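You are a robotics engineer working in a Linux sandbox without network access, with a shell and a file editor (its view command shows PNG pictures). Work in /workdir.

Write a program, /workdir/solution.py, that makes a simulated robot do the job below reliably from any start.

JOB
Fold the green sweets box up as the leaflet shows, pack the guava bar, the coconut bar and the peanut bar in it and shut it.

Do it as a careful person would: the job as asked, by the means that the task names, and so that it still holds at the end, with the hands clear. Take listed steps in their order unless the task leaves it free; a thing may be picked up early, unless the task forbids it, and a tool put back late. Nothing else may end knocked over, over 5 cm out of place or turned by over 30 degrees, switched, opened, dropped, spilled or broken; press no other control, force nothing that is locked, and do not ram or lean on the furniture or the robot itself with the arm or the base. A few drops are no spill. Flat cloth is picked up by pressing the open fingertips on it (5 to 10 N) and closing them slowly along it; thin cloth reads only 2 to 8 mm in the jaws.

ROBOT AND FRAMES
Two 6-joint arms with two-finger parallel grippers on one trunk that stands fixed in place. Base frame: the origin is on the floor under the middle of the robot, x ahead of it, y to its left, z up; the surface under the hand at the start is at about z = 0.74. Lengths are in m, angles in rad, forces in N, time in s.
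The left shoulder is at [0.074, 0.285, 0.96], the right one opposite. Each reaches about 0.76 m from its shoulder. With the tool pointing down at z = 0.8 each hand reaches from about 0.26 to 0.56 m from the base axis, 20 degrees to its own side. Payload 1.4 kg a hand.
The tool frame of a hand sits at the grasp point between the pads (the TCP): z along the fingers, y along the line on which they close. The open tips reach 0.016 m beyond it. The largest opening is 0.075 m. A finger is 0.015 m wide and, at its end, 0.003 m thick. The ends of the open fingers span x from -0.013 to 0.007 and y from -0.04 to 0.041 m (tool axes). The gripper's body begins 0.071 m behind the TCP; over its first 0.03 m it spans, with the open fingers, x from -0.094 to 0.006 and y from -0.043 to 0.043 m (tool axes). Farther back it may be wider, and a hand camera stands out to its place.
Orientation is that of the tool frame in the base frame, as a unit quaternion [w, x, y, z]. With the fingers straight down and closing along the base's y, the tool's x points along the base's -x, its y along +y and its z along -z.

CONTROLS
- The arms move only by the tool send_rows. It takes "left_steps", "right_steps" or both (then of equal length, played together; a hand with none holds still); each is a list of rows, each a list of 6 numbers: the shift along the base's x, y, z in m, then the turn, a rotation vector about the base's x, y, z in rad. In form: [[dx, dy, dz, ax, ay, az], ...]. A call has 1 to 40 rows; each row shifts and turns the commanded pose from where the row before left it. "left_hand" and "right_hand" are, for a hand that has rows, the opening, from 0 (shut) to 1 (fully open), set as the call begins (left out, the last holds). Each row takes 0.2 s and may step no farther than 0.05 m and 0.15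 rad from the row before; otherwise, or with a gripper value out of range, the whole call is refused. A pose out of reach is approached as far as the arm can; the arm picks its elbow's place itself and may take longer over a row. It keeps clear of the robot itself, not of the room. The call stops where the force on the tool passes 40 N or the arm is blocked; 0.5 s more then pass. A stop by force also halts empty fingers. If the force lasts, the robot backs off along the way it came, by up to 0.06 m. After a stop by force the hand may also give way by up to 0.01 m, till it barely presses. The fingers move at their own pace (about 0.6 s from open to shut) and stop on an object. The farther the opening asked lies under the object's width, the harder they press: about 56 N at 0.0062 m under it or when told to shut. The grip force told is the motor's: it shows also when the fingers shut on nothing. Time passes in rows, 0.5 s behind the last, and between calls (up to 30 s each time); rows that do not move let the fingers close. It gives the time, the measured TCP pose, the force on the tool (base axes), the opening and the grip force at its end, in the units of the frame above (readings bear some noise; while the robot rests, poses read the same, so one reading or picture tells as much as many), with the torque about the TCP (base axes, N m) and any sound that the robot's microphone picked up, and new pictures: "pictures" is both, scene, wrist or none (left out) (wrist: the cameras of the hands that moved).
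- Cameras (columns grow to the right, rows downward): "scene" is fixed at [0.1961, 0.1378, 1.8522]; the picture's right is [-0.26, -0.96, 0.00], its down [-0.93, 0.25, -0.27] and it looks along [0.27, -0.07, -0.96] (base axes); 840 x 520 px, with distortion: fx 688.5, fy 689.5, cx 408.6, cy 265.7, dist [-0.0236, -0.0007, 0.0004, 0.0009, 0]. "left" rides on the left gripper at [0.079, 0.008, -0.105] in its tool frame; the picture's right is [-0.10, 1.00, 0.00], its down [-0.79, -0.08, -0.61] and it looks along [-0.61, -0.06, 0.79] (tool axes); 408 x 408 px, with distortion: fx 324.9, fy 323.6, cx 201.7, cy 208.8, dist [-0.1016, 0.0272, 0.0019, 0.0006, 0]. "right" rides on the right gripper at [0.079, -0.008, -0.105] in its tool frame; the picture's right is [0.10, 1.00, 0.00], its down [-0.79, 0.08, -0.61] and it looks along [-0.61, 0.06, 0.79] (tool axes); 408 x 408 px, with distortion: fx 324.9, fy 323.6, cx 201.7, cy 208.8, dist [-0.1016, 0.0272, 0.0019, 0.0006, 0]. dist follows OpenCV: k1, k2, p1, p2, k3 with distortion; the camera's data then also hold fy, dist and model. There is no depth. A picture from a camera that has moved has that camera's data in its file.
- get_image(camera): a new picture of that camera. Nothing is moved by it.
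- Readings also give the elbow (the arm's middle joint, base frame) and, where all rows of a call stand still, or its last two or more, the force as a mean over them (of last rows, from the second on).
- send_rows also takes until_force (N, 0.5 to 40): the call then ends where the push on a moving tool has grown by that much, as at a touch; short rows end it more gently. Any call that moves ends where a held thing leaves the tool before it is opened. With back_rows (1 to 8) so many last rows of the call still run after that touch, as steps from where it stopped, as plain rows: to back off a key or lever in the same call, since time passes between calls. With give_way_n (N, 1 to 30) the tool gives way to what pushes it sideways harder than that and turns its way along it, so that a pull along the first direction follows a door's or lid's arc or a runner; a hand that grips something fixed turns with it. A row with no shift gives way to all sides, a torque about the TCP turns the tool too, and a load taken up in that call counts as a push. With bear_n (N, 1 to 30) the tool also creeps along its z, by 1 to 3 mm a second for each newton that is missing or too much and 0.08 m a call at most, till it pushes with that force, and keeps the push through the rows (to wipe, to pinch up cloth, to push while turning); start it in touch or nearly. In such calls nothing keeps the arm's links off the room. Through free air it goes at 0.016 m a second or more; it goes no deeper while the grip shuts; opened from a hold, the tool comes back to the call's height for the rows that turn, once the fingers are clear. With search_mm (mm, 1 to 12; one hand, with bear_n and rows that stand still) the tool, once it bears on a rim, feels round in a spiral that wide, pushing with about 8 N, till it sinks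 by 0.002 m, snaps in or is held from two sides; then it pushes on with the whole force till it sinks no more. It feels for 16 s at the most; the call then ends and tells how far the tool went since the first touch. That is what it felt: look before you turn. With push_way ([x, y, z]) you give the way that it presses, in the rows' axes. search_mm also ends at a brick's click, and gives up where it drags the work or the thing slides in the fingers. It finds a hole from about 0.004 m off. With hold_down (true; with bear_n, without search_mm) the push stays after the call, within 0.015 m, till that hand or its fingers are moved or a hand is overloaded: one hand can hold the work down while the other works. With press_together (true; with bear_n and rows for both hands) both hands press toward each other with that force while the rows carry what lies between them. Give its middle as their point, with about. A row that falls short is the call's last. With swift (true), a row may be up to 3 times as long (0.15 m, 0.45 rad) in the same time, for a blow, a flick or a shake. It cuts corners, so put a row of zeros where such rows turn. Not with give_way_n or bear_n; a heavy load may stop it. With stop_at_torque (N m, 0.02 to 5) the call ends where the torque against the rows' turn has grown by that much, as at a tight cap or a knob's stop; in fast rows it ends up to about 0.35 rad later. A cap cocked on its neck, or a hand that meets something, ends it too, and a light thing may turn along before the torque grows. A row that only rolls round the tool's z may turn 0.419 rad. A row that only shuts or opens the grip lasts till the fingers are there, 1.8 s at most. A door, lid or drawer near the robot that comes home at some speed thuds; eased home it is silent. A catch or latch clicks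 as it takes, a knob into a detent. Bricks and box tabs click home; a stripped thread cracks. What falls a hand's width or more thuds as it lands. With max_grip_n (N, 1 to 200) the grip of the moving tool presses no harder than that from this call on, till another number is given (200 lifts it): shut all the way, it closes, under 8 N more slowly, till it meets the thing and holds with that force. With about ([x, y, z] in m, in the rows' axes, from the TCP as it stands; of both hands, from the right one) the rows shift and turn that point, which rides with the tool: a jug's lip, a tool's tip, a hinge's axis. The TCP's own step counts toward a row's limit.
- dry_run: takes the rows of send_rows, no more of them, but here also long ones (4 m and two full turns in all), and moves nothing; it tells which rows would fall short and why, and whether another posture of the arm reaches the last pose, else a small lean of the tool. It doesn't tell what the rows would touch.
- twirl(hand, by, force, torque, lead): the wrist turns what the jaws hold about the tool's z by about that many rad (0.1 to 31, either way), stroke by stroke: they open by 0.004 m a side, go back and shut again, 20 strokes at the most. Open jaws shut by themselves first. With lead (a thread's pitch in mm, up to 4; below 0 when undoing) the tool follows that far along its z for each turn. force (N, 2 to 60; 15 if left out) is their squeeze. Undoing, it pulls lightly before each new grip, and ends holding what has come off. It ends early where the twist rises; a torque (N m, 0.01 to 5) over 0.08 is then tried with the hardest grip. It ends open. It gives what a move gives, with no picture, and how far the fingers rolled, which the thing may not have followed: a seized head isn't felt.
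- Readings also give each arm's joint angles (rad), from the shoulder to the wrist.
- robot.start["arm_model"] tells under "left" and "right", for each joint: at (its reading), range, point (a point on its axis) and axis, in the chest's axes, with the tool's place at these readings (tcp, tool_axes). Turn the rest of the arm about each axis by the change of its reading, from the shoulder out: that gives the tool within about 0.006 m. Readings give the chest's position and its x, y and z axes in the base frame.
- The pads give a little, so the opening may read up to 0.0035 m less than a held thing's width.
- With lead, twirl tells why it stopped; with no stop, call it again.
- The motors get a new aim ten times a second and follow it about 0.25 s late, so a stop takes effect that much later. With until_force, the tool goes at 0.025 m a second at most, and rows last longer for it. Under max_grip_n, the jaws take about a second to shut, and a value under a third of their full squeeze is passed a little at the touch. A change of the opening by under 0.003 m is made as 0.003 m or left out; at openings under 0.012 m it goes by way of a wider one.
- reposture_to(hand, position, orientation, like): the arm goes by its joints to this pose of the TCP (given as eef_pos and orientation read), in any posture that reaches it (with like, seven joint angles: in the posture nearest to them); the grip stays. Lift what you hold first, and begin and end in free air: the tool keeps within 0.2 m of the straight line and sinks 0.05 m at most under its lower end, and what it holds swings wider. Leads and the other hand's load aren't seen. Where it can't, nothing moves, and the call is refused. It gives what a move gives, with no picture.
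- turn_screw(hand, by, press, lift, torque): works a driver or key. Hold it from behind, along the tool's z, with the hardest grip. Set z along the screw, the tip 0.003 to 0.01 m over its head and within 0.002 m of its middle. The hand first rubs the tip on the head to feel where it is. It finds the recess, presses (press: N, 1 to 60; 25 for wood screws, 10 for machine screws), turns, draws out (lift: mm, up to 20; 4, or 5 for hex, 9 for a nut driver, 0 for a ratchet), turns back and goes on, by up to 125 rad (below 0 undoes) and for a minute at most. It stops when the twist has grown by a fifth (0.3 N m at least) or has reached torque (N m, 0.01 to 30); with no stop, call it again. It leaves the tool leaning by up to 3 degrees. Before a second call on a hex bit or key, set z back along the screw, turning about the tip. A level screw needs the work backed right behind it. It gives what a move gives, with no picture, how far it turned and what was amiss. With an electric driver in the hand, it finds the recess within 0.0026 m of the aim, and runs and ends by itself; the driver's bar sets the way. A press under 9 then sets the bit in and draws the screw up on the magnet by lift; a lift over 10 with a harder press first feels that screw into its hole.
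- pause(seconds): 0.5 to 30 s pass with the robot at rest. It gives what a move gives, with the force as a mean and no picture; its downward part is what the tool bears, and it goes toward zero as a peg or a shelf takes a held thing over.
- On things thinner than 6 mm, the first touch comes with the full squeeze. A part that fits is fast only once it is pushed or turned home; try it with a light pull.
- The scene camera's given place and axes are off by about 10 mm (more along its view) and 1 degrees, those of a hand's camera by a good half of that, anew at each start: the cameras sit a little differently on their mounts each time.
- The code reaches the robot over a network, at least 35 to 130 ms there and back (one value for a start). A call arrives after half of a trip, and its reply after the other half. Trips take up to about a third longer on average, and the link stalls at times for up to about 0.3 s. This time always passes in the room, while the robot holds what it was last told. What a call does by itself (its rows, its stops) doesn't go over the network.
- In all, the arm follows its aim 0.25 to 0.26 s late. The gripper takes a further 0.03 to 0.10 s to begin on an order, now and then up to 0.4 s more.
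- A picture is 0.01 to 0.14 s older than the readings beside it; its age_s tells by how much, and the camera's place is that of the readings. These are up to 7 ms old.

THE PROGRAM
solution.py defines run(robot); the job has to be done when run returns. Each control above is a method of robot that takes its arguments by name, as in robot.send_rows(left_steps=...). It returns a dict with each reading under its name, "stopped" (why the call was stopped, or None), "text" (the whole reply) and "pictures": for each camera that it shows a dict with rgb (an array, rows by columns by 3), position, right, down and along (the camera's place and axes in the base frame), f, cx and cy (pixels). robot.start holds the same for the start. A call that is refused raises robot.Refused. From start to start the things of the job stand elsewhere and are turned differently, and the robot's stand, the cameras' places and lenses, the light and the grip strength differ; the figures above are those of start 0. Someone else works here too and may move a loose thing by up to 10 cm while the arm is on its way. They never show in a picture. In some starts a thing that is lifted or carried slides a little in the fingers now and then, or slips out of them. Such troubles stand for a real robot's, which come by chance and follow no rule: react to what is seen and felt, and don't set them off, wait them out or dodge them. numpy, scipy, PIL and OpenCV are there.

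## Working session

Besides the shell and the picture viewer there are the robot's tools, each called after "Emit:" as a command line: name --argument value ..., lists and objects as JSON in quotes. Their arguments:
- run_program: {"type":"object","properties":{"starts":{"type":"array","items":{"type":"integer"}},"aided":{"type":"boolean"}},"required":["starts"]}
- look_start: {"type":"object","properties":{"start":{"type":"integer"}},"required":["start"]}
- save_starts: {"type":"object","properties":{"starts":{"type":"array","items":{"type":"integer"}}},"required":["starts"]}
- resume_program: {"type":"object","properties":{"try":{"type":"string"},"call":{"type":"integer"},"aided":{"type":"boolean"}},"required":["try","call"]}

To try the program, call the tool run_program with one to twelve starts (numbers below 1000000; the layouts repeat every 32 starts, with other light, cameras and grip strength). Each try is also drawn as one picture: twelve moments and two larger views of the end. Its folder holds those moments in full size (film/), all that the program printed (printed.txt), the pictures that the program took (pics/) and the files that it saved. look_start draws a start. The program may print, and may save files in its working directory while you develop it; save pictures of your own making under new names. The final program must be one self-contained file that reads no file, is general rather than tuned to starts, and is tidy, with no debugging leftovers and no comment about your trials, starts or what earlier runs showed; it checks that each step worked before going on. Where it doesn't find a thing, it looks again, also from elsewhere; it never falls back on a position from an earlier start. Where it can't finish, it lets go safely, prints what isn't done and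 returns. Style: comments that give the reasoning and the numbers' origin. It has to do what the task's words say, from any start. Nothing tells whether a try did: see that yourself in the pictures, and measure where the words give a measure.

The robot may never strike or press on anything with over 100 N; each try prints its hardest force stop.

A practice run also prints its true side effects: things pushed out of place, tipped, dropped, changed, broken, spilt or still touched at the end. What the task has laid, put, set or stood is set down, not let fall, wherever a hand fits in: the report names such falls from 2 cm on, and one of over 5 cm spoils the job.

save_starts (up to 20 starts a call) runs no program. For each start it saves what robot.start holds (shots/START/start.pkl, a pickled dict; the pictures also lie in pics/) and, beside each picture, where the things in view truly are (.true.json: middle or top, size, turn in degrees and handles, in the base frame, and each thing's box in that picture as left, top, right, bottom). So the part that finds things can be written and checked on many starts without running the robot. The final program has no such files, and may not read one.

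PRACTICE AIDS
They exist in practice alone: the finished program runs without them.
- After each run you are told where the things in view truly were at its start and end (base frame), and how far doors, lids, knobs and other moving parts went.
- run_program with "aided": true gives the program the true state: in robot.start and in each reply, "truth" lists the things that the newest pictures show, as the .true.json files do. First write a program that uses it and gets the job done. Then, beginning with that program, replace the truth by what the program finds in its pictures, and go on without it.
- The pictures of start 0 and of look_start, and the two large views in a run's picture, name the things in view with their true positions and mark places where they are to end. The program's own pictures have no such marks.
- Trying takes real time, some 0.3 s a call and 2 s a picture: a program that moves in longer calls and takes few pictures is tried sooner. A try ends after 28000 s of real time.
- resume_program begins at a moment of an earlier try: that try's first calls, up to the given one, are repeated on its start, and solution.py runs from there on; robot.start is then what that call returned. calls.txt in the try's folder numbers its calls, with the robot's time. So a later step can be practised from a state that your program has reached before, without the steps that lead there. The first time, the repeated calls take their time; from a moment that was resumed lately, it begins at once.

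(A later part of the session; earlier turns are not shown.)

Emit:
run_program --starts '[160,161,162,163,164,165]' --aided true

```text
start 160: the program ran to its end; ended at 1009 s after 434 calls; force stops 3, the hardest at 44 N; side effects: none; picture: runs/088_start160/film.png
truly, at the start (base frame, m): green sweets box middle [0.427, -0.183, 0.741], turned -154.0 degrees; guava bar middle [0.351, 0.144, 0.748], turned 18.0 degrees; green sweets box inside top [0.429, -0.187, 0.743], turned -154.0 degrees; coconut bar middle [0.343, -0.395, 0.748], turned 85.0 degrees; peanut bar middle [0.501, 0.091, 0.748], turned 39.0 degrees; green sweets box right wall top middle [0.293, -0.25, 0.741], turned to 0.0 degrees (shut 90.0, open 0.0); green sweets box right inner wall middle [0.262, -0.265, 0.741], turned to 0.0 degrees (shut 90.0, open 0.0); green sweets box right outer wall middle [0.324, -0.234, 0.741], turned to -0.0 degrees (shut 90.0, open 0.0); green sweets box right back ear middle [0.372, -0.307, 0.741], turned to 0.0 degrees (shut 90.0, open 0.0); green sweets box front wall middle [0.388, -0.104, 0.741], turned to 0.0 degrees (shut 90.0, open 0.0); green sweets box right front ear middle [0.295, -0.152, 0.741], turned to -0.0 degrees (shut 90.0, open 0.0); green sweets box right lid wing middle [0.42, -0.382, 0.741], turned to 0.0 degrees (shut 90.0, open 0.0); green sweets box back wall middle [0.466, -0.262, 0.741], turned to -0.0 degrees (shut 90.0, open 0.0); green sweets box left front ear middle [0.482, -0.059, 0.741], turned to -0.0 degrees (shut 90.0, open 0.0); green sweets box lid middle [0.505, -0.339, 0.741], turned to -0.0 degrees (shut 90.0, open 0.0); green sweets box left outer wall middle [0.53, -0.132, 0.741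], turned to -0.0 degrees (shut 90.0, open 0.0)
truly, at the end (base frame, m): green sweets box middle [0.417, 0.008, 0.741], turned -92.0 degrees; guava bar middle [0.361, 0.321, 0.748], turned 0.0 degrees; green sweets box inside top [0.421, 0.008, 0.743], turned -92.0 degrees; coconut bar middle [0.365, -0.497, 0.748], turned -179.0 degrees; peanut bar middle [0.367, 0.424, 0.748], turned 0.0 degrees; green sweets box left inner wall middle [0.422, 0.192, 0.743], turned to 0.8 degrees (shut 90.0, open 0.0); green sweets box right wall top middle [0.414, -0.116, 0.793], turned to 37.9 degrees (shut 90.0, open 0.0); green sweets box left wall top middle [0.421, 0.158, 0.742], turned to 0.9 degrees (shut 90.0, open 0.0); green sweets box right inner wall middle [0.415, -0.09, 0.814], turned to 59.0 degrees (shut 90.0, open 0.0); green sweets box left lid wing middle [0.491, 0.101, 0.859], turned to 0.2 degrees (shut 90.0, open 0.0); green sweets box right lid wing middle [0.486, -0.089, 0.859], turned to 0.2 degrees (shut 90.0, open 0.0); green sweets box left outer wall middle [0.421, 0.123, 0.742], turned to 0.0 degrees (shut 90.0, open 0.0); green sweets box right outer wall middle [0.415, -0.096, 0.766], turned to 50.1 degrees (shut 90.0, open 0.0); green sweets box left front ear middle [0.387, 0.086, 0.773], turned to 95.6 degrees (shut 90.0, open 0.0); green sweets box right front ear middle [0.383, -0.068, 0.773], turned to 97.8 degrees (shut 90.0, open 0.0); green sweets box left back ear middle [0.455, 0.091, 0.774], turned to 80.3 degrees (shut 90.0, open 0.0)
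truly, parts that move: green sweets box right wall top turns from 90 (shut) to 0 (open) degrees: 0 at the start, 0 to 99.2 on the way, 37.9 at the end; green sweets box right inner wall turns from 90 (shut) to 0 (open) degrees: 0 at the start, 0 to 105.3 on the way, 59 at the end; green sweets box right outer wall turns from 90 (shut) to 0 (open) degrees: -0 at the start, -8.5 to 90.4 on the way, 50.1 at the end; green sweets box right back ear turns from 90 (shut) to 0 (open) degrees: 0 at the start, -18.6 to 158.8 on the way, 89.8 at the end; green sweets box front wall turns from 90 (shut) to 0 (open) degrees: 0 at the start, 0 to 149.7 on the way, 87.9 at the end; green sweets box right front ear turns from 90 (shut) to 0 (open) degrees: -0 at the start, -33.4 to 172 on the way, 97.8 at the end; green sweets box right lid wing turns from 90 (shut) to 0 (open) degrees: 0 at the start, 0 to 0.3 on the way, 0.2 at the end; green sweets box back wall turns from 90 (shut) to 0 (open) degrees: -0 at the start, -0.1 to 144.7 on the way, 83 at the end
troubles 5 | Stopped: it did not work to fold a side wall. Not done: fold the side walls; pack the bars; shut the box.

start 161: the program ran to its end; ended at 916 s after 366 calls; force stops 0; side effects: none; picture: runs/088_start161/film.png
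truly, at the start (base frame, m): green sweets box middle [0.397, -0.125, 0.741], turned -85.0 degrees; guava bar middle [0.289, 0.051, 0.748], turned -112.0 degrees; green sweets box inside top [0.401, -0.124, 0.743], turned -85.0 degrees; coconut bar middle [0.457, -0.449, 0.748], turned -177.0 degrees; peanut bar middle [0.494, 0.129, 0.748], turned 110.0 degrees; green sweets box left front ear middle [0.301, -0.028, 0.741], turned to -0.0 degrees (shut 90.0, open 0.0); green sweets box left inner wall middle [0.381, 0.059, 0.741], turned to 0.0 degrees (shut 90.0, open 0.0); green sweets box left wall top middle [0.384, 0.024, 0.741], turned to 0.0 degrees (shut 90.0, open 0.0); green sweets box left outer wall middle [0.387, -0.01, 0.741], turned to -0.0 degrees (shut 90.0, open 0.0); green sweets box right front ear middle [0.32, -0.237, 0.741], turned to -0.0 degrees (shut 90.0, open 0.0); green sweets box front wall middle [0.31, -0.132, 0.741], turned to 0.0 degrees (shut 90.0, open 0.0); green sweets box right wall top middle [0.41, -0.274, 0.741], turned to 0.0 degrees (shut 90.0, open 0.0); green sweets box right outer wall middle [0.407, -0.239, 0.741], turned to -0.0 degrees (shut 90.0, open 0.0); green sweets box right inner wall middle [0.413, -0.308, 0.741], turned to 0.0 degrees (shut 90.0, open 0.0); green sweets box left back ear middle [0.474, -0.013, 0.741], turned to 0.0 degrees (shut 90.0, open 0.0); green sweets box right back ear middle [0.492, -0.222, 0.741], turned to 0.0 degrees (shut 90.0, open 0.0)
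truly, at the end (base frame, m): green sweets box middle [0.374, -0.083, 0.741], turned -88.0 degrees; guava bar middle [0.367, 0.411, 0.748], turned -179.0 degrees; green sweets box inside top [0.378, -0.082, 0.743], turned -88.0 degrees; coconut bar middle [0.457, -0.449, 0.748], turned -177.0 degrees; peanut bar middle [0.37, 0.308, 0.748], turned -179.0 degrees; green sweets box right lid wing middle [0.438, -0.175, 0.86], turned to -1.2 degrees (shut 90.0, open 0.0); green sweets box right wall top middle [0.377, -0.163, 0.805], turned to 81.9 degrees (shut 90.0, open 0.0); green sweets box right outer wall middle [0.377, -0.166, 0.773], turned to 89.6 degrees (shut 90.0, open 0.0); green sweets box right inner wall middle [0.377, -0.159, 0.774], turned to 97.4 degrees (shut 90.0, open 0.0); green sweets box tuck flap middle [0.426, -0.08, 0.941], turned to 17.9 degrees (shut 90.0, open 0.0); green sweets box lid middle [0.433, -0.08, 0.859], turned to 0.4 degrees (shut 90.0, open 0.0); green sweets box front wall middle [0.317, -0.085, 0.773], turned to 89.7 degrees (shut 90.0, open 0.0); green sweets box back wall middle [0.431, -0.08, 0.773], turned to 88.3 degrees (shut 90.0, open 0.0); green sweets box left wall top middle [0.368, 0.041, 0.792], turned to 55.5 degrees (shut 90.0, open 0.0); green sweets box left lid wing middle [0.429, 0.015, 0.86], turned to 0.3 degrees (shut 90.0, open 0.0); leaflet middle [0.689, 0.231, 0.873], turned -81.0 degrees
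truly, parts that move: green sweets box left front ear turns from 90 (shut) to 0 (open) degrees: -0 at the start, -40.9 to 172 on the way, 88.6 at the end; green sweets box left inner wall turns from 90 (shut) to 0 (open) degrees: 0 at the start, -0.1 to 87.6 on the way, 49.4 at the end; green sweets box left wall top turns from 90 (shut) to 0 (open) degrees: 0 at the start, 0 to 99.3 on the way, 55.5 at the end; green sweets box left outer wall turns from 90 (shut) to 0 (open) degrees: -0 at the start, -0.2 to 90.4 on the way, 48.9 at the end; green sweets box right front ear turns from 90 (shut) to 0 (open) degrees: -0 at the start, -40.9 to 172 on the way, 89.5 at the end; green sweets box front wall turns from 90 (shut) to 0 (open) degrees: 0 at the start, 0 to 151.7 on the way, 89.7 at the end; green sweets box right wall top turns from 90 (shut) to 0 (open) degrees: 0 at the start, 0 to 99.1 on the way, 81.9 at the end; green sweets box right outer wall turns from 90 (shut) to 0 (open) degrees: -0 at the start, -0.1 to 90.4 on the way, 89.6 at the end
troubles 5 | Stopped: it did not work to set the box straight. Not done: fold the side walls; pack the bars; shut the box.

start 162: the program ran to its end; ended at 1040 s after 446 calls; force stops 0; side effects: none; picture: runs/088_start162/film.png
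truly, at the start (base frame, m): green sweets box middle [0.416, -0.102, 0.741], turned 175.0 degrees; guava bar middle [0.298, 0.108, 0.748], turned 88.0 degrees; green sweets box inside top [0.416, -0.106, 0.743], turned 175.0 degrees; coconut bar middle [0.376, -0.434, 0.748], turned -35.0 degrees; peanut bar middle [0.405, 0.198, 0.748], turned -57.0 degrees; green sweets box right front ear middle [0.32, -0.006, 0.741], turned to -0.0 degrees (shut 90.0, open 0.0); green sweets box right wall top middle [0.267, -0.088, 0.741], turned to 0.0 degrees (shut 90.0, open 0.0); green sweets box right inner wall middle [0.233, -0.085, 0.741], turned to 0.0 degrees (shut 90.0, open 0.0); green sweets box right outer wall middle [0.302, -0.091, 0.741], turned to -0.0 degrees (shut 90.0, open 0.0); green sweets box front wall middle [0.424, -0.015, 0.741], turned to 0.0 degrees (shut 90.0, open 0.0); green sweets box right lid wing middle [0.306, -0.267, 0.741], turned to 0.0 degrees (shut 90.0, open 0.0); green sweets box right back ear middle [0.304, -0.179, 0.741], turned to 0.0 degrees (shut 90.0, open 0.0); green sweets box lid middle [0.401, -0.276, 0.741], turned to -0.0 degrees (shut 90.0, open 0.0); green sweets box back wall middle [0.408, -0.19, 0.741], turned to -0.0 degrees (shut 90.0, open 0.0); green sweets box tuck flap middle [0.393, -0.358, 0.741], turned to -0.0 degrees (shut 90.0, open 0.0); green sweets box left front ear middle [0.529, -0.025, 0.741], turned to -0.0 degrees (shut 90.0, open 0.0)
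truly, at the end (base frame, m): green sweets box middle [0.35, -0.09, 0.741], turned -92.0 degrees; guava bar middle [0.342, 0.396, 0.748], turned 1.0 degrees; green sweets box inside top [0.354, -0.09, 0.743], turned -92.0 degrees; coconut bar middle [0.351, -0.495, 0.748], turned 1.0 degrees; peanut bar middle [0.343, 0.291, 0.748], turned 2.0 degrees; green sweets box right lid wing middle [0.408, -0.187, 0.86], turned to -1.3 degrees (shut 90.0, open 0.0); green sweets box right wall top middle [0.347, -0.17, 0.805], turned to 82.9 degrees (shut 90.0, open 0.0); green sweets box right outer wall middle [0.347, -0.174, 0.773], turned to 89.6 degrees (shut 90.0, open 0.0); green sweets box right inner wall middle [0.347, -0.167, 0.774], turned to 96.4 degrees (shut 90.0, open 0.0); green sweets box tuck flap middle [0.406, -0.092, 0.941], turned to 17.8 degrees (shut 90.0, open 0.0); green sweets box lid middle [0.411, -0.092, 0.859], turned to -0.8 degrees (shut 90.0, open 0.0); green sweets box front wall middle [0.293, -0.088, 0.773], turned to 89.6 degrees (shut 90.0, open 0.0); green sweets box back wall middle [0.407, -0.092, 0.773], turned to 88.1 degrees (shut 90.0, open 0.0); leaflet middle [0.665, 0.276, 0.873], turned -106.0 degrees; green sweets box left wall top middle [0.354, 0.034, 0.792], turned to 55.1 degrees (shut 90.0, open 0.0)
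truly, parts that move: green sweets box right front ear turns from 90 (shut) to 0 (open) degrees: -0 at the start, -31.2 to 169.5 on the way, 89.5 at the end; green sweets box right wall top turns from 90 (shut) to 0 (open) degrees: 0 at the start, -0.1 to 98.5 on the way, 82.9 at the end; green sweets box right inner wall turns from 90 (shut) to 0 (open) degrees: 0 at the start, -0.1 to 101.2 on the way, 96.4 at the end; green sweets box right outer wall turns from 90 (shut) to 0 (open) degrees: -0 at the start, -0.1 to 90.4 on the way, 89.6 at the end; green sweets box front wall turns from 90 (shut) to 0 (open) degrees: 0 at the start, -0.1 to 149.2 on the way, 89.6 at the end; green sweets box right lid wing turns from 90 (shut) to 0 (open) degrees: 0 at the start, -1.5 to 0.2 on the way, -1.3 at the end; green sweets box right back ear turns from 90 (shut) to 0 (open) degrees: 0 at the start, -20.8 to 158.9 on the way, 89.5 at the end; green sweets box lid turns from 90 (shut) to 0 (open) degrees: -0 at the start, -14.6 to 12.2 on the way, -0.8 at the end
troubles 7 | Stopped: it did not work to set the box straight. Not done: fold the side walls; pack the bars; shut the box.

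start 163: the program ran to its end; ended at 880 s after 347 calls; force stops 0; side effects: none; picture: runs/088_start163/film.png
truly, at the start (base frame, m): green sweets box middle [0.322, -0.055, 0.741], turned -79.0 degrees; guava bar middle [0.497, 0.176, 0.748], turned -38.0 degrees; green sweets box inside top [0.325, -0.055, 0.743], turned -79.0 degrees; coconut bar middle [0.351, -0.364, 0.748], turned -8.0 degrees; peanut bar middle [0.4, 0.282, 0.748], turned -146.0 degrees; green sweets box right outer wall middle [0.344, -0.168, 0.741], turned to -0.0 degrees (shut 90.0, open 0.0); green sweets box right front ear middle [0.257, -0.175, 0.741], turned to -0.0 degrees (shut 90.0, open 0.0); green sweets box right wall top middle [0.351, -0.202, 0.741], turned to 0.0 degrees (shut 90.0, open 0.0); green sweets box front wall middle [0.236, -0.072, 0.741], turned to 0.0 degrees (shut 90.0, open 0.0); green sweets box left wall top middle [0.292, 0.092, 0.741], turned to 0.0 degrees (shut 90.0, open 0.0); green sweets box left inner wall middle [0.286, 0.125, 0.741], turned to 0.0 degrees (shut 90.0, open 0.0); green sweets box left outer wall middle [0.299, 0.057, 0.741], turned to -0.0 degrees (shut 90.0, open 0.0); green sweets box right back ear middle [0.427, -0.141, 0.741], turned to 0.0 degrees (shut 90.0, open 0.0); green sweets box right inner wall middle [0.358, -0.236, 0.741], turned to 0.0 degrees (shut 90.0, open 0.0); green sweets box back wall middle [0.408, -0.038, 0.741], turned to -0.0 degrees (shut 90.0, open 0.0); green sweets box left back ear middle [0.386, 0.065, 0.741], turned to 0.0 degrees (shut 90.0, open 0.0)
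truly, at the end (base frame, m): green sweets box middle [0.398, -0.027, 0.741], turned -89.0 degrees; guava bar middle [0.362, 0.427, 0.748], turned 1.0 degrees; coconut bar middle [0.378, -0.45, 0.748], turned 1.0 degrees; peanut bar middle [0.362, 0.323, 0.748], turned -179.0 degrees; green sweets box right wall top middle [0.401, -0.15, 0.793], turned to 55.2 degrees (shut 90.0, open 0.0); green sweets box right inner wall middle [0.4, -0.122, 0.809], turned to 50.4 degrees (shut 90.0, open 0.0); green sweets box right lid wing middle [0.483, -0.12, 0.857], turned to -1.4 degrees (shut 90.0, open 0.0); green sweets box right outer wall middle [0.4, -0.131, 0.765], turned to 49.1 degrees (shut 90.0, open 0.0); green sweets box right front ear middle [0.367, -0.108, 0.773], turned to 88.5 degrees (shut 90.0, open 0.0); green sweets box left inner wall middle [0.393, 0.157, 0.742], turned to -0.0 degrees (shut 90.0, open 0.0); green sweets box right back ear middle [0.438, -0.106, 0.776], turned to 88.3 degrees (shut 90.0, open 0.0); green sweets box left wall top middle [0.394, 0.123, 0.742], turned to 0.7 degrees (shut 90.0, open 0.0); green sweets box tuck flap middle [0.489, -0.024, 0.938], turned to 17.1 degrees (shut 90.0, open 0.0); green sweets box lid middle [0.48, -0.025, 0.857], turned to -0.1 degrees (shut 90.0, open 0.0); green sweets box front wall middle [0.34, -0.028, 0.773], turned to 87.7 degrees (shut 90.0, open 0.0); green sweets box left outer wall middle [0.395, 0.088, 0.742], turned to 0.0 degrees (shut 90.0, open 0.0)
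truly, parts that move: green sweets box right outer wall turns from 90 (shut) to 0 (open) degrees: -0 at the start, -0.1 to 90.5 on the way, 49.1 at the end; green sweets box right front ear turns from 90 (shut) to 0 (open) degrees: -0 at the start, -29.6 to 172 on the way, 88.5 at the end; green sweets box right wall top turns from 90 (shut) to 0 (open) degrees: 0 at the start, -0.2 to 99.2 on the way, 55.2 at the end; green sweets box front wall turns from 90 (shut) to 0 (open) degrees: 0 at the start, 0 to 148.9 on the way, 87.7 at the end; green sweets box left wall top turns from 90 (shut) to 0 (open) degrees: 0 at the start, 0 to 1.3 on the way, 0.7 at the end; green sweets box left inner wall turns from 90 (shut) to 0 (open) degrees: 0 at the start, 0 to 0 on the way, -0 at the end; green sweets box left outer wall turns from 90 (shut) to 0 (open) degrees: -0 at the start, -0.1 to 0.9 on the way, 0 at the end; green sweets box right back ear turns from 90 (shut) to 0 (open) degrees: 0 at the start, -21.4 to 161.2 on the way, 88.3 at the end
troubles 4 | Stopped: it did not work to fold a side wall. Not done: fold the side walls; pack the bars; shut the box.

start 164: the program ran to its end; ended at 847 s after 329 calls; force stops 0; side effects: none; picture: runs/088_start164/film.png
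truly, at the start (base frame, m): green sweets box middle [0.328, -0.016, 0.741], turned -141.0 degrees; guava bar middle [0.332, 0.271, 0.748], turned 27.0 degrees; green sweets box inside top [0.331, -0.019, 0.743], turned -141.0 degrees; coconut bar middle [0.363, -0.376, 0.748], turned 83.0 degrees; peanut bar middle [0.575, 0.133, 0.748], turned 167.0 degrees; green sweets box right lid wing middle [0.363, -0.212, 0.741], turned to 0.0 degrees (shut 90.0, open 0.0); green sweets box right back ear middle [0.301, -0.149, 0.741], turned to 0.0 degrees (shut 90.0, open 0.0); green sweets box lid middle [0.437, -0.152, 0.741], turned to -0.0 degrees (shut 90.0, open 0.0); green sweets box back wall middle [0.384, -0.085, 0.741], turned to -0.0 degrees (shut 90.0, open 0.0); green sweets box tuck flap middle [0.489, -0.217, 0.741], turned to -0.0 degrees (shut 90.0, open 0.0); green sweets box right outer wall middle [0.239, -0.088, 0.741], turned to -0.0 degrees (shut 90.0, open 0.0); green sweets box right wall top middle [0.211, -0.11, 0.741], turned to -0.0 degrees (shut 90.0, open 0.0); green sweets box left front ear middle [0.356, 0.117, 0.741], turned to -0.0 degrees (shut 90.0, open 0.0); green sweets box right inner wall middle [0.185, -0.131, 0.741], turned to -0.0 degrees (shut 90.0, open 0.0); green sweets box front wall middle [0.274, 0.052, 0.741], turned to 0.0 degrees (shut 90.0, open 0.0); green sweets box left lid wing middle [0.512, -0.093, 0.741], turned to 0.0 degrees (shut 90.0, open 0.0)
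truly, at the end (base frame, m): green sweets box middle [0.407, -0.018, 0.741], turned -89.0 degrees; guava bar middle [0.362, 0.32, 0.748], turned -1.0 degrees; green sweets box inside top [0.411, -0.018, 0.743], turned -89.0 degrees; coconut bar middle [0.363, -0.425, 0.748], turned 180.0 degrees; peanut bar middle [0.365, 0.425, 0.748], turned 180.0 degrees; green sweets box right wall top middle [0.408, -0.141, 0.793], turned to 54.1 degrees (shut 90.0, open 0.0); green sweets box right inner wall middle [0.408, -0.11, 0.805], turned to 60.7 degrees (shut 90.0, open 0.0); green sweets box left inner wall middle [0.404, 0.166, 0.742], turned to 0.1 degrees (shut 90.0, open 0.0); green sweets box right lid wing middle [0.49, -0.113, 0.857], turned to -1.2 degrees (shut 90.0, open 0.0); green sweets box right outer wall middle [0.408, -0.122, 0.766], turned to 50.2 degrees (shut 90.0, open 0.0); green sweets box right front ear middle [0.376, -0.099, 0.772], turned to 89.6 degrees (shut 90.0, open 0.0); green sweets box left wall top middle [0.404, 0.131, 0.742], turned to 0.7 degrees (shut 90.0, open 0.0); green sweets box right back ear middle [0.446, -0.098, 0.776], turned to 89.3 degrees (shut 90.0, open 0.0); green sweets box left outer wall middle [0.405, 0.097, 0.742], turned to 0.2 degrees (shut 90.0, open 0.0); leaflet middle [0.688, 0.423, 0.873], turned -90.0 degrees; green sweets box left front ear middle [0.373, 0.058, 0.772], turned to 97.9 degrees (shut 90.0, open 0.0)
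truly, parts that move: green sweets box right lid wing turns from 90 (shut) to 0 (open) degrees: 0 at the start, -1.2 to 0.3 on the way, -1.2 at the end; green sweets box right back ear turns from 90 (shut) to 0 (open) degrees: 0 at the start, -19.3 to 160 on the way, 89.3 at the end; green sweets box lid turns from 90 (shut) to 0 (open) degrees: -0 at the start, -11.5 to 12.4 on the way, -0.1 at the end; green sweets box back wall turns from 90 (shut) to 0 (open) degrees: -0 at the start, -0.1 to 145 on the way, 78 at the end; green sweets box tuck flap turns from 90 (shut) to 0 (open) degrees: -0 at the start, -0 to 43.3 on the way, 17.2 at the end; green sweets box right outer wall turns from 90 (shut) to 0 (open) degrees: -0 at the start, -0.1 to 90.4 on the way, 50.2 at the end; green sweets box right wall top turns from 90 (shut) to 0 (open) degrees: -0 at the start, -0 to 99.2 on the way, 54.1 at the end; green sweets box left front ear turns from 90 (shut) to 0 (open) degrees: -0 at the start, -42.1 to 172 on the way, 97.9 at the end
troubles 4 | Stopped: it did not work to fold a side wall. Not done: fold the side walls; pack the bars; shut the box.

start 165: the program ran to its end; ended at 775 s after 284 calls; force stops 0; side effects: none; picture: runs/088_start165/film.png
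truly, at the start (base frame, m): green sweets box middle [0.46, -0.021, 0.741], turned -104.0 degrees; guava bar middle [0.353, 0.367, 0.748], turned 133.0 degrees; green sweets box inside top [0.464, -0.022, 0.743], turned -104.0 degrees; coconut bar middle [0.392, -0.351, 0.748], turned 106.0 degrees; peanut bar middle [0.587, 0.345, 0.748], turned -29.0 degrees; green sweets box left front ear middle [0.402, 0.102, 0.741], turned to -0.0 degrees (shut 90.0, open 0.0); green sweets box left inner wall middle [0.505, 0.158, 0.741], turned to 0.0 degrees (shut 90.0, open 0.0); green sweets box right front ear middle [0.35, -0.102, 0.741], turned to -0.0 degrees (shut 90.0, open 0.0); green sweets box left wall top middle [0.496, 0.124, 0.741], turned to 0.0 degrees (shut 90.0, open 0.0); green sweets box left outer wall middle [0.488, 0.091, 0.741], turned to -0.0 degrees (shut 90.0, open 0.0); green sweets box front wall middle [0.375, 0.0, 0.741], turned to 0.0 degrees (shut 90.0, open 0.0); green sweets box right outer wall middle [0.432, -0.132, 0.741], turned to -0.0 degrees (shut 90.0, open 0.0); green sweets box right wall top middle [0.424, -0.166, 0.741], turned to 0.0 degrees (shut 90.0, open 0.0); green sweets box right inner wall middle [0.415, -0.199, 0.741], turned to 0.0 degrees (shut 90.0, open 0.0); green sweets box left back ear middle [0.57, 0.06, 0.741], turned to 0.0 degrees (shut 90.0, open 0.0); green sweets box right back ear middle [0.519, -0.144, 0.741], turned to 0.0 degrees (shut 90.0, open 0.0)
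truly, at the end (base frame, m): green sweets box middle [0.391, 0.0, 0.741], turned -85.0 degrees; guava bar middle [0.353, 0.367, 0.748], turned 133.0 degrees; green sweets box inside top [0.395, 0.0, 0.743], turned -85.0 degrees; coconut bar middle [0.367, -0.42, 0.748], turned -179.0 degrees; peanut bar middle [0.587, 0.345, 0.748], turned -29.0 degrees; green sweets box left inner wall middle [0.375, 0.183, 0.742], turned to -0.1 degrees (shut 90.0, open 0.0); green sweets box right inner wall middle [0.4, -0.098, 0.814], turned to 38.9 degrees (shut 90.0, open 0.0); green sweets box left wall top middle [0.378, 0.149, 0.742], turned to 0.8 degrees (shut 90.0, open 0.0); green sweets box right lid wing middle [0.477, -0.088, 0.858], turned to -1.4 degrees (shut 90.0, open 0.0); green sweets box right outer wall middle [0.4, -0.104, 0.765], turned to 49.1 degrees (shut 90.0, open 0.0); green sweets box right front ear middle [0.367, -0.083, 0.772], turned to 88.7 degrees (shut 90.0, open 0.0); green sweets box left outer wall middle [0.381, 0.114, 0.742], turned to 0.1 degrees (shut 90.0, open 0.0); green sweets box right back ear middle [0.435, -0.077, 0.775], turned to 88.8 degrees (shut 90.0, open 0.0); green sweets box left lid wing middle [0.459, 0.101, 0.858], turned to 0.4 degrees (shut 90.0, open 0.0); green sweets box left front ear middle [0.353, 0.073, 0.772], turned to 97.9 degrees (shut 90.0, open 0.0); green sweets box left back ear middle [0.421, 0.089, 0.775], turned to 74.6 degrees (shut 90.0, open 0.0)
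truly, parts that move: green sweets box left front ear turns from 90 (shut) to 0 (open) degrees: -0 at the start, -42.1 to 172 on the way, 97.9 at the end; green sweets box left inner wall turns from 90 (shut) to 0 (open) degrees: 0 at the start, -0.1 to 0 on the way, -0.1 at the end; green sweets box right front ear turns from 90 (shut) to 0 (open) degrees: -0 at the start, -42.1 to 172 on the way, 88.7 at the end; green sweets box left wall top turns from 90 (shut) to 0 (open) degrees: 0 at the start, 0 to 1 on the way, 0.8 at the end; green sweets box left outer wall turns from 90 (shut) to 0 (open) degrees: -0 at the start, -0.1 to 0.6 on the way, 0.1 at the end; green sweets box front wall turns from 90 (shut) to 0 (open) degrees: 0 at the start, 0 to 152 on the way, 89.4 at the end; green sweets box right outer wall turns from 90 (shut) to 0 (open) degrees: -0 at the start, -0.1 to 90.4 on the way, 49.1 at the end; green sweets box right wall top turns from 90 (shut) to 0 (open) degrees: 0 at the start, 0 to 99.4 on the way, 55.6 at the end
troubles 4 | Stopped: it did not work to fold a side wall. Not done: fold the side walls; pack the bars; shut the box.
```

```bash
cd /workdir; for d in runs/088*; do echo == $d; grep -h -A1 "Trouble\|STOP\|Stopped" $d/full.txt | grep -v '^--' | cut -c1-150; tail -3 $d/full.txt | head -1 | cut -c1-150; done
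```

```text
== runs/088_start160
114 STOP pry:26 stopped in row 16 (left hand):  40 N 
Trouble on the way to lift the front's edge: a hand was stopped on its way.
lift front's e 127 t347 386,19,180 d-5,-3,-0 F14
Trouble on the way to fold a side wall: INJECTED stop, locked 0.
291 STOP ease:2 stopped in row 1 (right hand): the held thing left the tool; the commanded pose is now the measured one
(520/63) fold side wall 305 t772 416,-15,-89 d-2,-2,-0 B83 RFE89 RO50 RT56 RI50 LBE76
323 STOP roll_over:25 stopped in row 2 (right hand):  40 N 
Trouble on the way to fold a side wall: a hand was stopped on its way.
fold side wall 339 t836 412,0,-96 d-3,-3,-1 RT29!38 RI70!59 LBE82
357 STOP roll_over:25 stopped in row 2 (left hand): the arm was blocked; the commanded pose is now the measured one
Trouble on the way to fold a side wall: a hand was stopped on its way.
fold side wall 373 t894 420,22,-96 d-3,-3,0 RFE98 RT27!38 RI75!58
411 STOP fold_side:15 stopped in row 4 (right hand):  44 N 
Trouble on the way to fold a side wall: a hand was stopped on its way.
fold side wall 427 t989 415,5,-92 d-2,-3,0 RT19!38 RI82!59
Stopped: it did not work to fold a side wall. Not done: fold the side walls; pack the bars; shut the box.
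calls 434 t 1008.9
fold side wall 427 t989 415,5,-92 d-2,-3,0 RT19!38 RI82!59
== runs/088_start161
295 STOP fold_side:17 stopped in row 1 (left hand): the held thing left the tool; the commanded pose is now the measured one
Trouble on the way to fold a side wall: INJECTED stop, locked 7.
(166/240) fold side wall 311 t788 359,-88,-88 d-15,-5,-0 LFE9!89 LO39!49 LT56 LI60!49
Trouble on the way to set the box straight: something is in the right hand's way.
(349/49) set box straig 324 t823 359,-90,-88 d-15,-7,-0 LFE11!89 LO49 LI58!49
Trouble on the way to set the box straight: something is in the right hand's way.
(350/48) set box straig 336 t848 359,-90,-89 d-15,-7,-1 LFE16!89 LI49
Trouble on the way to set the box straight: something is in the right hand's way.
(347/44) set box straig 348 t875 360,-90,-88 d-14,-7,-0 LFE17!89 LT64!56 LI39!49
Trouble on the way to set the box straight: something is in the right hand's way.
(351/45) set box straig 360 t904 360,-90,-88 d-14,-7,-0 LFE17!89 LT67!56 LI39!49
Stopped: it did not work to set the box straight. Not done: fold the side walls; pack the bars; shut the box.
calls 366 t 916.0
(351/45) set box straig 360 t904 360,-90,-88 d-14,-7,-0 LFE17!89 LT67!56 LI39!49
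== runs/088_start162
Trouble on the way to move the coconut bar aside: the coconut bar is not where it was.
47 parked c 363,-501,0
289 STOP fold_side:25 right hand : row 2 (row 2: the arm would meet the robot's body; short by 0.006 m and 0.017 rad)
Trouble on the way to fold a side wall: a hand could not get where it was sent.
292 heard click, click
Trouble on the way to fold a side wall: INJECTED stop, locked 7.
fold side wall 385 t908 368,-94,-92 d18,-4,-0 LBE89 LO49 LT45!55 LI51!41
Trouble on the way to set the box straight: something is in the right hand's way.
set box straig 401 t943 368,-94,-92 d18,-4,-0 LFE80!89 LT55 LI49!41
Trouble on the way to set the box straight: something is in the right hand's way.
set box straig 414 t972 368,-93,-92 d18,-3,-0 LFE78!89 LI41
Trouble on the way to set the box straight: something is in the right hand's way.
set box straig 426 t999 368,-93,-92 d18,-3,-0 LFE76!89
Trouble on the way to set the box straight: something is in the right hand's way.
set box straig 439 t1026 368,-93,-92 d18,-3,-0 LFE75!89
Stopped: it did not work to set the box straight. Not done: fold the side walls; pack the bars; shut the box.
calls 446 t 1039.7
set box straig 439 t1026 368,-93,-92 d18,-3,-0 LFE75!89
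== runs/088_start163
269 STOP fold_side:17 stopped in row 1 (right hand): the held thing left the tool; the commanded pose is now the measured one
Trouble on the way to fold a side wall: INJECTED stop, locked 0.
fold side wall 283 t745 363,-7,-84 d-7,-2,-1 B78 RFE88 RBE29!91 RO49 RT29!55 RI80!50 LFE88!96 LBE74
Trouble on the way to fold a side wall: something is in the left hand's way.
fold side wall 316 t809 391,-31,-90 d-7,-4,-1 RT28!55 RI82!50 LFE88!96
Trouble on the way to fold a side wall: something is in the left hand's way.
fold side wall 328 t836 391,-30,-90 d-7,-3,-1 RT23!55 RI87!50 LFE88!96
Trouble on the way to fold a side wall: something is in the left hand's way.
fold side wall 340 t863 391,-30,-90 d-7,-3,-1 RT27!55 RI82!50 LFE87!96
Stopped: it did not work to fold a side wall. Not done: fold the side walls; pack the bars; shut the box.
calls 347 t 880.0
fold side wall 340 t863 391,-30,-90 d-7,-3,-1 RT27!55 RI82!50 LFE87!96
== runs/088_start164
254 STOP fold_side:17 stopped in row 1 (right hand): the held thing left the tool; the commanded pose is now the measured one
255 STOP fold_side:17 stopped in row 1 (right hand): the held thing left the tool; the commanded pose is now the measured one
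Trouble on the way to fold a side wall: INJECTED stop, locked 0.
fold side wall 269 t701 376,1,-82 d-1,-0,0 B78 RFE90 RO50 RT54 RI61 LFE89!98 LBE74
Trouble on the way to fold a side wall: something is in the left hand's way.
fold side wall 299 t765 407,-19,-89 d0,-1,0 LFE86!98
Trouble on the way to fold a side wall: something is in the left hand's way.
(395/49) fold side wall 311 t799 407,-19,-89 d-0,-1,0 LFE86!98
Trouble on the way to fold a side wall: something is in the left hand's way.
(395/51) fold side wall 323 t830 407,-19,-89 d-0,-1,0 LFE87!98
Stopped: it did not work to fold a side wall. Not done: fold the side walls; pack the bars; shut the box.
calls 329 t 847.2
(395/51) fold side wall 323 t830 407,-19,-89 d-0,-1,0 LFE87!98
== runs/088_start165
Trouble on the way to fold a side wall: INJECTED stop, locked 0.
fold side wall 241 t659 391,-4,-86 d-0,-4,-1 B80 RFE89 RO49 RT46!56 RI52!39 LBE75
Trouble on the way to fold a side wall: something is in the left hand's way.
fold side wall 254 t694 391,-3,-86 d0,-3,-1 RT28!56 RI69!39
Trouble on the way to fold a side wall: something is in the left hand's way.
fold side wall 266 t723 392,-3,-86 d1,-3,-1 RT43!56 RI55!39
Trouble on the way to fold a side wall: something is in the left hand's way.
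fold side wall 278 t757 392,-3,-86 d1,-3,-1 RT46!56 RI50!39
Stopped: it did not work to fold a side wall. Not done: fold the side walls; pack the bars; shut the box.
calls 284 t 775.2
fold side wall 278 t757 392,-3,-86 d1,-3,-1 RT46!56 RI50!39
```

```bash
cd /workdir; ls src dev bak; wc -l src/*; diff -r src bak/src_082
```

```text
bak:
final_083.py
src_065
src_079
src_081
src_082

dev:
ba0.py
barset.py
bartest.py
base.py
bk.py
build.sh
cal0.py
cal1.py
col0.py
d1.py
dry.py
e
e1.py
e10.py
e11.py
e12.py
e13.py
e14.py
e15.py
e16.py
e17.py
e18.py
e19.py
e2.py
e20.py
e3.py
e4.py
e5.py
e6.py
e7.py
e8.py
e9.py
ed.py
exptest.py
f1.py
fake.py
fit0.py
fr0.py
g1.py
g2.py
g3.py
g4.py
g5.py
g6.py
g7.py
g8.py
geo.py
gripset.py
griptest.py
hand.py
hooks.py
inject.py
kin.py
lay.py
ld.py
lid1.py
mini.py
mk.sh
mont.py
reach.py
real.py
rect0.py
rp.py
st0.py
st1.py
survset.py
t1.py
t2.py
t3.py
t4.py
t5.py
t6.py
tcal.py
tip0.py
tip1.py
tl.py
top.py
tr.py
trunk.py
ts.py
wrap.py
x
x1.py
xp.py

src:
00_head.py
10_math.py
20_arm.py
25_box.py
30_see.py
32_calibrate.py
34_bars.py
40_move.py
45_table.py
50_job.py
60_handle.py
62_arrange.py
70_fold.py
75_pack.py
90_run.py
    13 src/00_head.py
    80 src/10_math.py
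   137 src/20_arm.py
   177 src/25_box.py
   208 src/30_see.py
    78 src/32_calibrate.py
    76 src/34_bars.py
   123 src/40_move.py
    84 src/45_table.py
   335 src/50_job.py
   139 src/60_handle.py
   106 src/62_arrange.py
   337 src/70_fold.py
    42 src/75_pack.py
    78 src/90_run.py
  2013 total
diff -r src/50_job.py bak/src_082/50_job.py
63c63
<             self.move(arm, opening=arm.width + (14 if arm.width > 30 else 24), max_grip_n=200, wait=2)
---
>             self.move(arm, opening=arm.width + 14, max_grip_n=200, wait=2)
70d69
<         # A hand that pinches a panel goes last, or the light box may come along with the other; else the lower one.
72c71
<         for arm in sorted(self.arms, key=lambda arm: (0.5 < arm.width < 2 * CARD, -arm.pose()[0][2])):
---
>         for arm in sorted(self.arms, key=lambda arm: -arm.pose()[0][2]):
112,119c111
<         self.box = fit.box.bent({"lid": min(fit.box.angles["lid"], 90)})
<         hanging = ("lid", "tuck", ("wing", LEFT), ("wing", RIGHT))
<         if min(self.box.angles[name] for name in hanging) > 65:
<             # A lid that is nearly down has little outline of its own, and its flaps have none, so the fit strays.
<             # Comparing it held at a few angles tells shut from ajar.
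<             trials = (self.box.bent(dict(zip(hanging, (lid, 179 - lid, 89, 89)))) for lid in (90, 82, 74, 66))
<             fits = (fit_box(views, trial, {}, 4, reaches=(7, 5, 4, 3, 3)) for trial in trials)
<             self.box = max(fits, key=lambda fit: fit.score - fit.missing).box
---
>         self.box = fit.box.bent({"lid": min(fit.box.angles["lid"], 90)})       # flush, it has no outline of its own
diff -r src/70_fold.py bak/src_082/70_fold.py
209c209
<         worker.go(astride(79, height), opening=0, max_grip_n=45, wait=6)        # a limit makes the jaws shut gently
---
>         worker.go(astride(79, height), opening=0, max_grip_n=200, wait=4)
331,333c331
<     # Only friction holds the lid down: let go quickly, it would bounce up behind the finger.
<     worker.go(on_lid(90, 60, 0, 0), on_lid(82, 60, 0, 0), step=1, ramp=0.8)
<     worker.go(on_lid(70, 60, 0, 0), step=4)
---
>     worker.go(*(on_lid(lid, 60, 0, 0) for lid in (90, 84, 70)), step=4)
diff -r src/75_pack.py bak/src_082/75_pack.py
33,35c33
<         # A bar may have slid in the fingers. So it goes down nearer to the lid, where there is no edge to catch on,
<         # and where it is not under the tuck flap later.
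<         job.move(arm, grip(spot(x, 3), lean, over - 6), step=20)
---
>         job.move(arm, grip(spot(x, -6), lean, over - 6), step=20)
37c35
<         put_down(job, arm, grip(spot(x, 4), lean, height), opening=50)
---
>         put_down(job, arm, grip(spot(x, -3), lean, height), opening=50)
diff -r src/90_run.py bak/src_082/90_run.py
55c55
<         """The lid lies flush, and its tuck flap is inside the front wall."""
---
>         """Nothing may stand out of the box's outline: 3 degrees would raise the lid's edge by 6 mm."""
```

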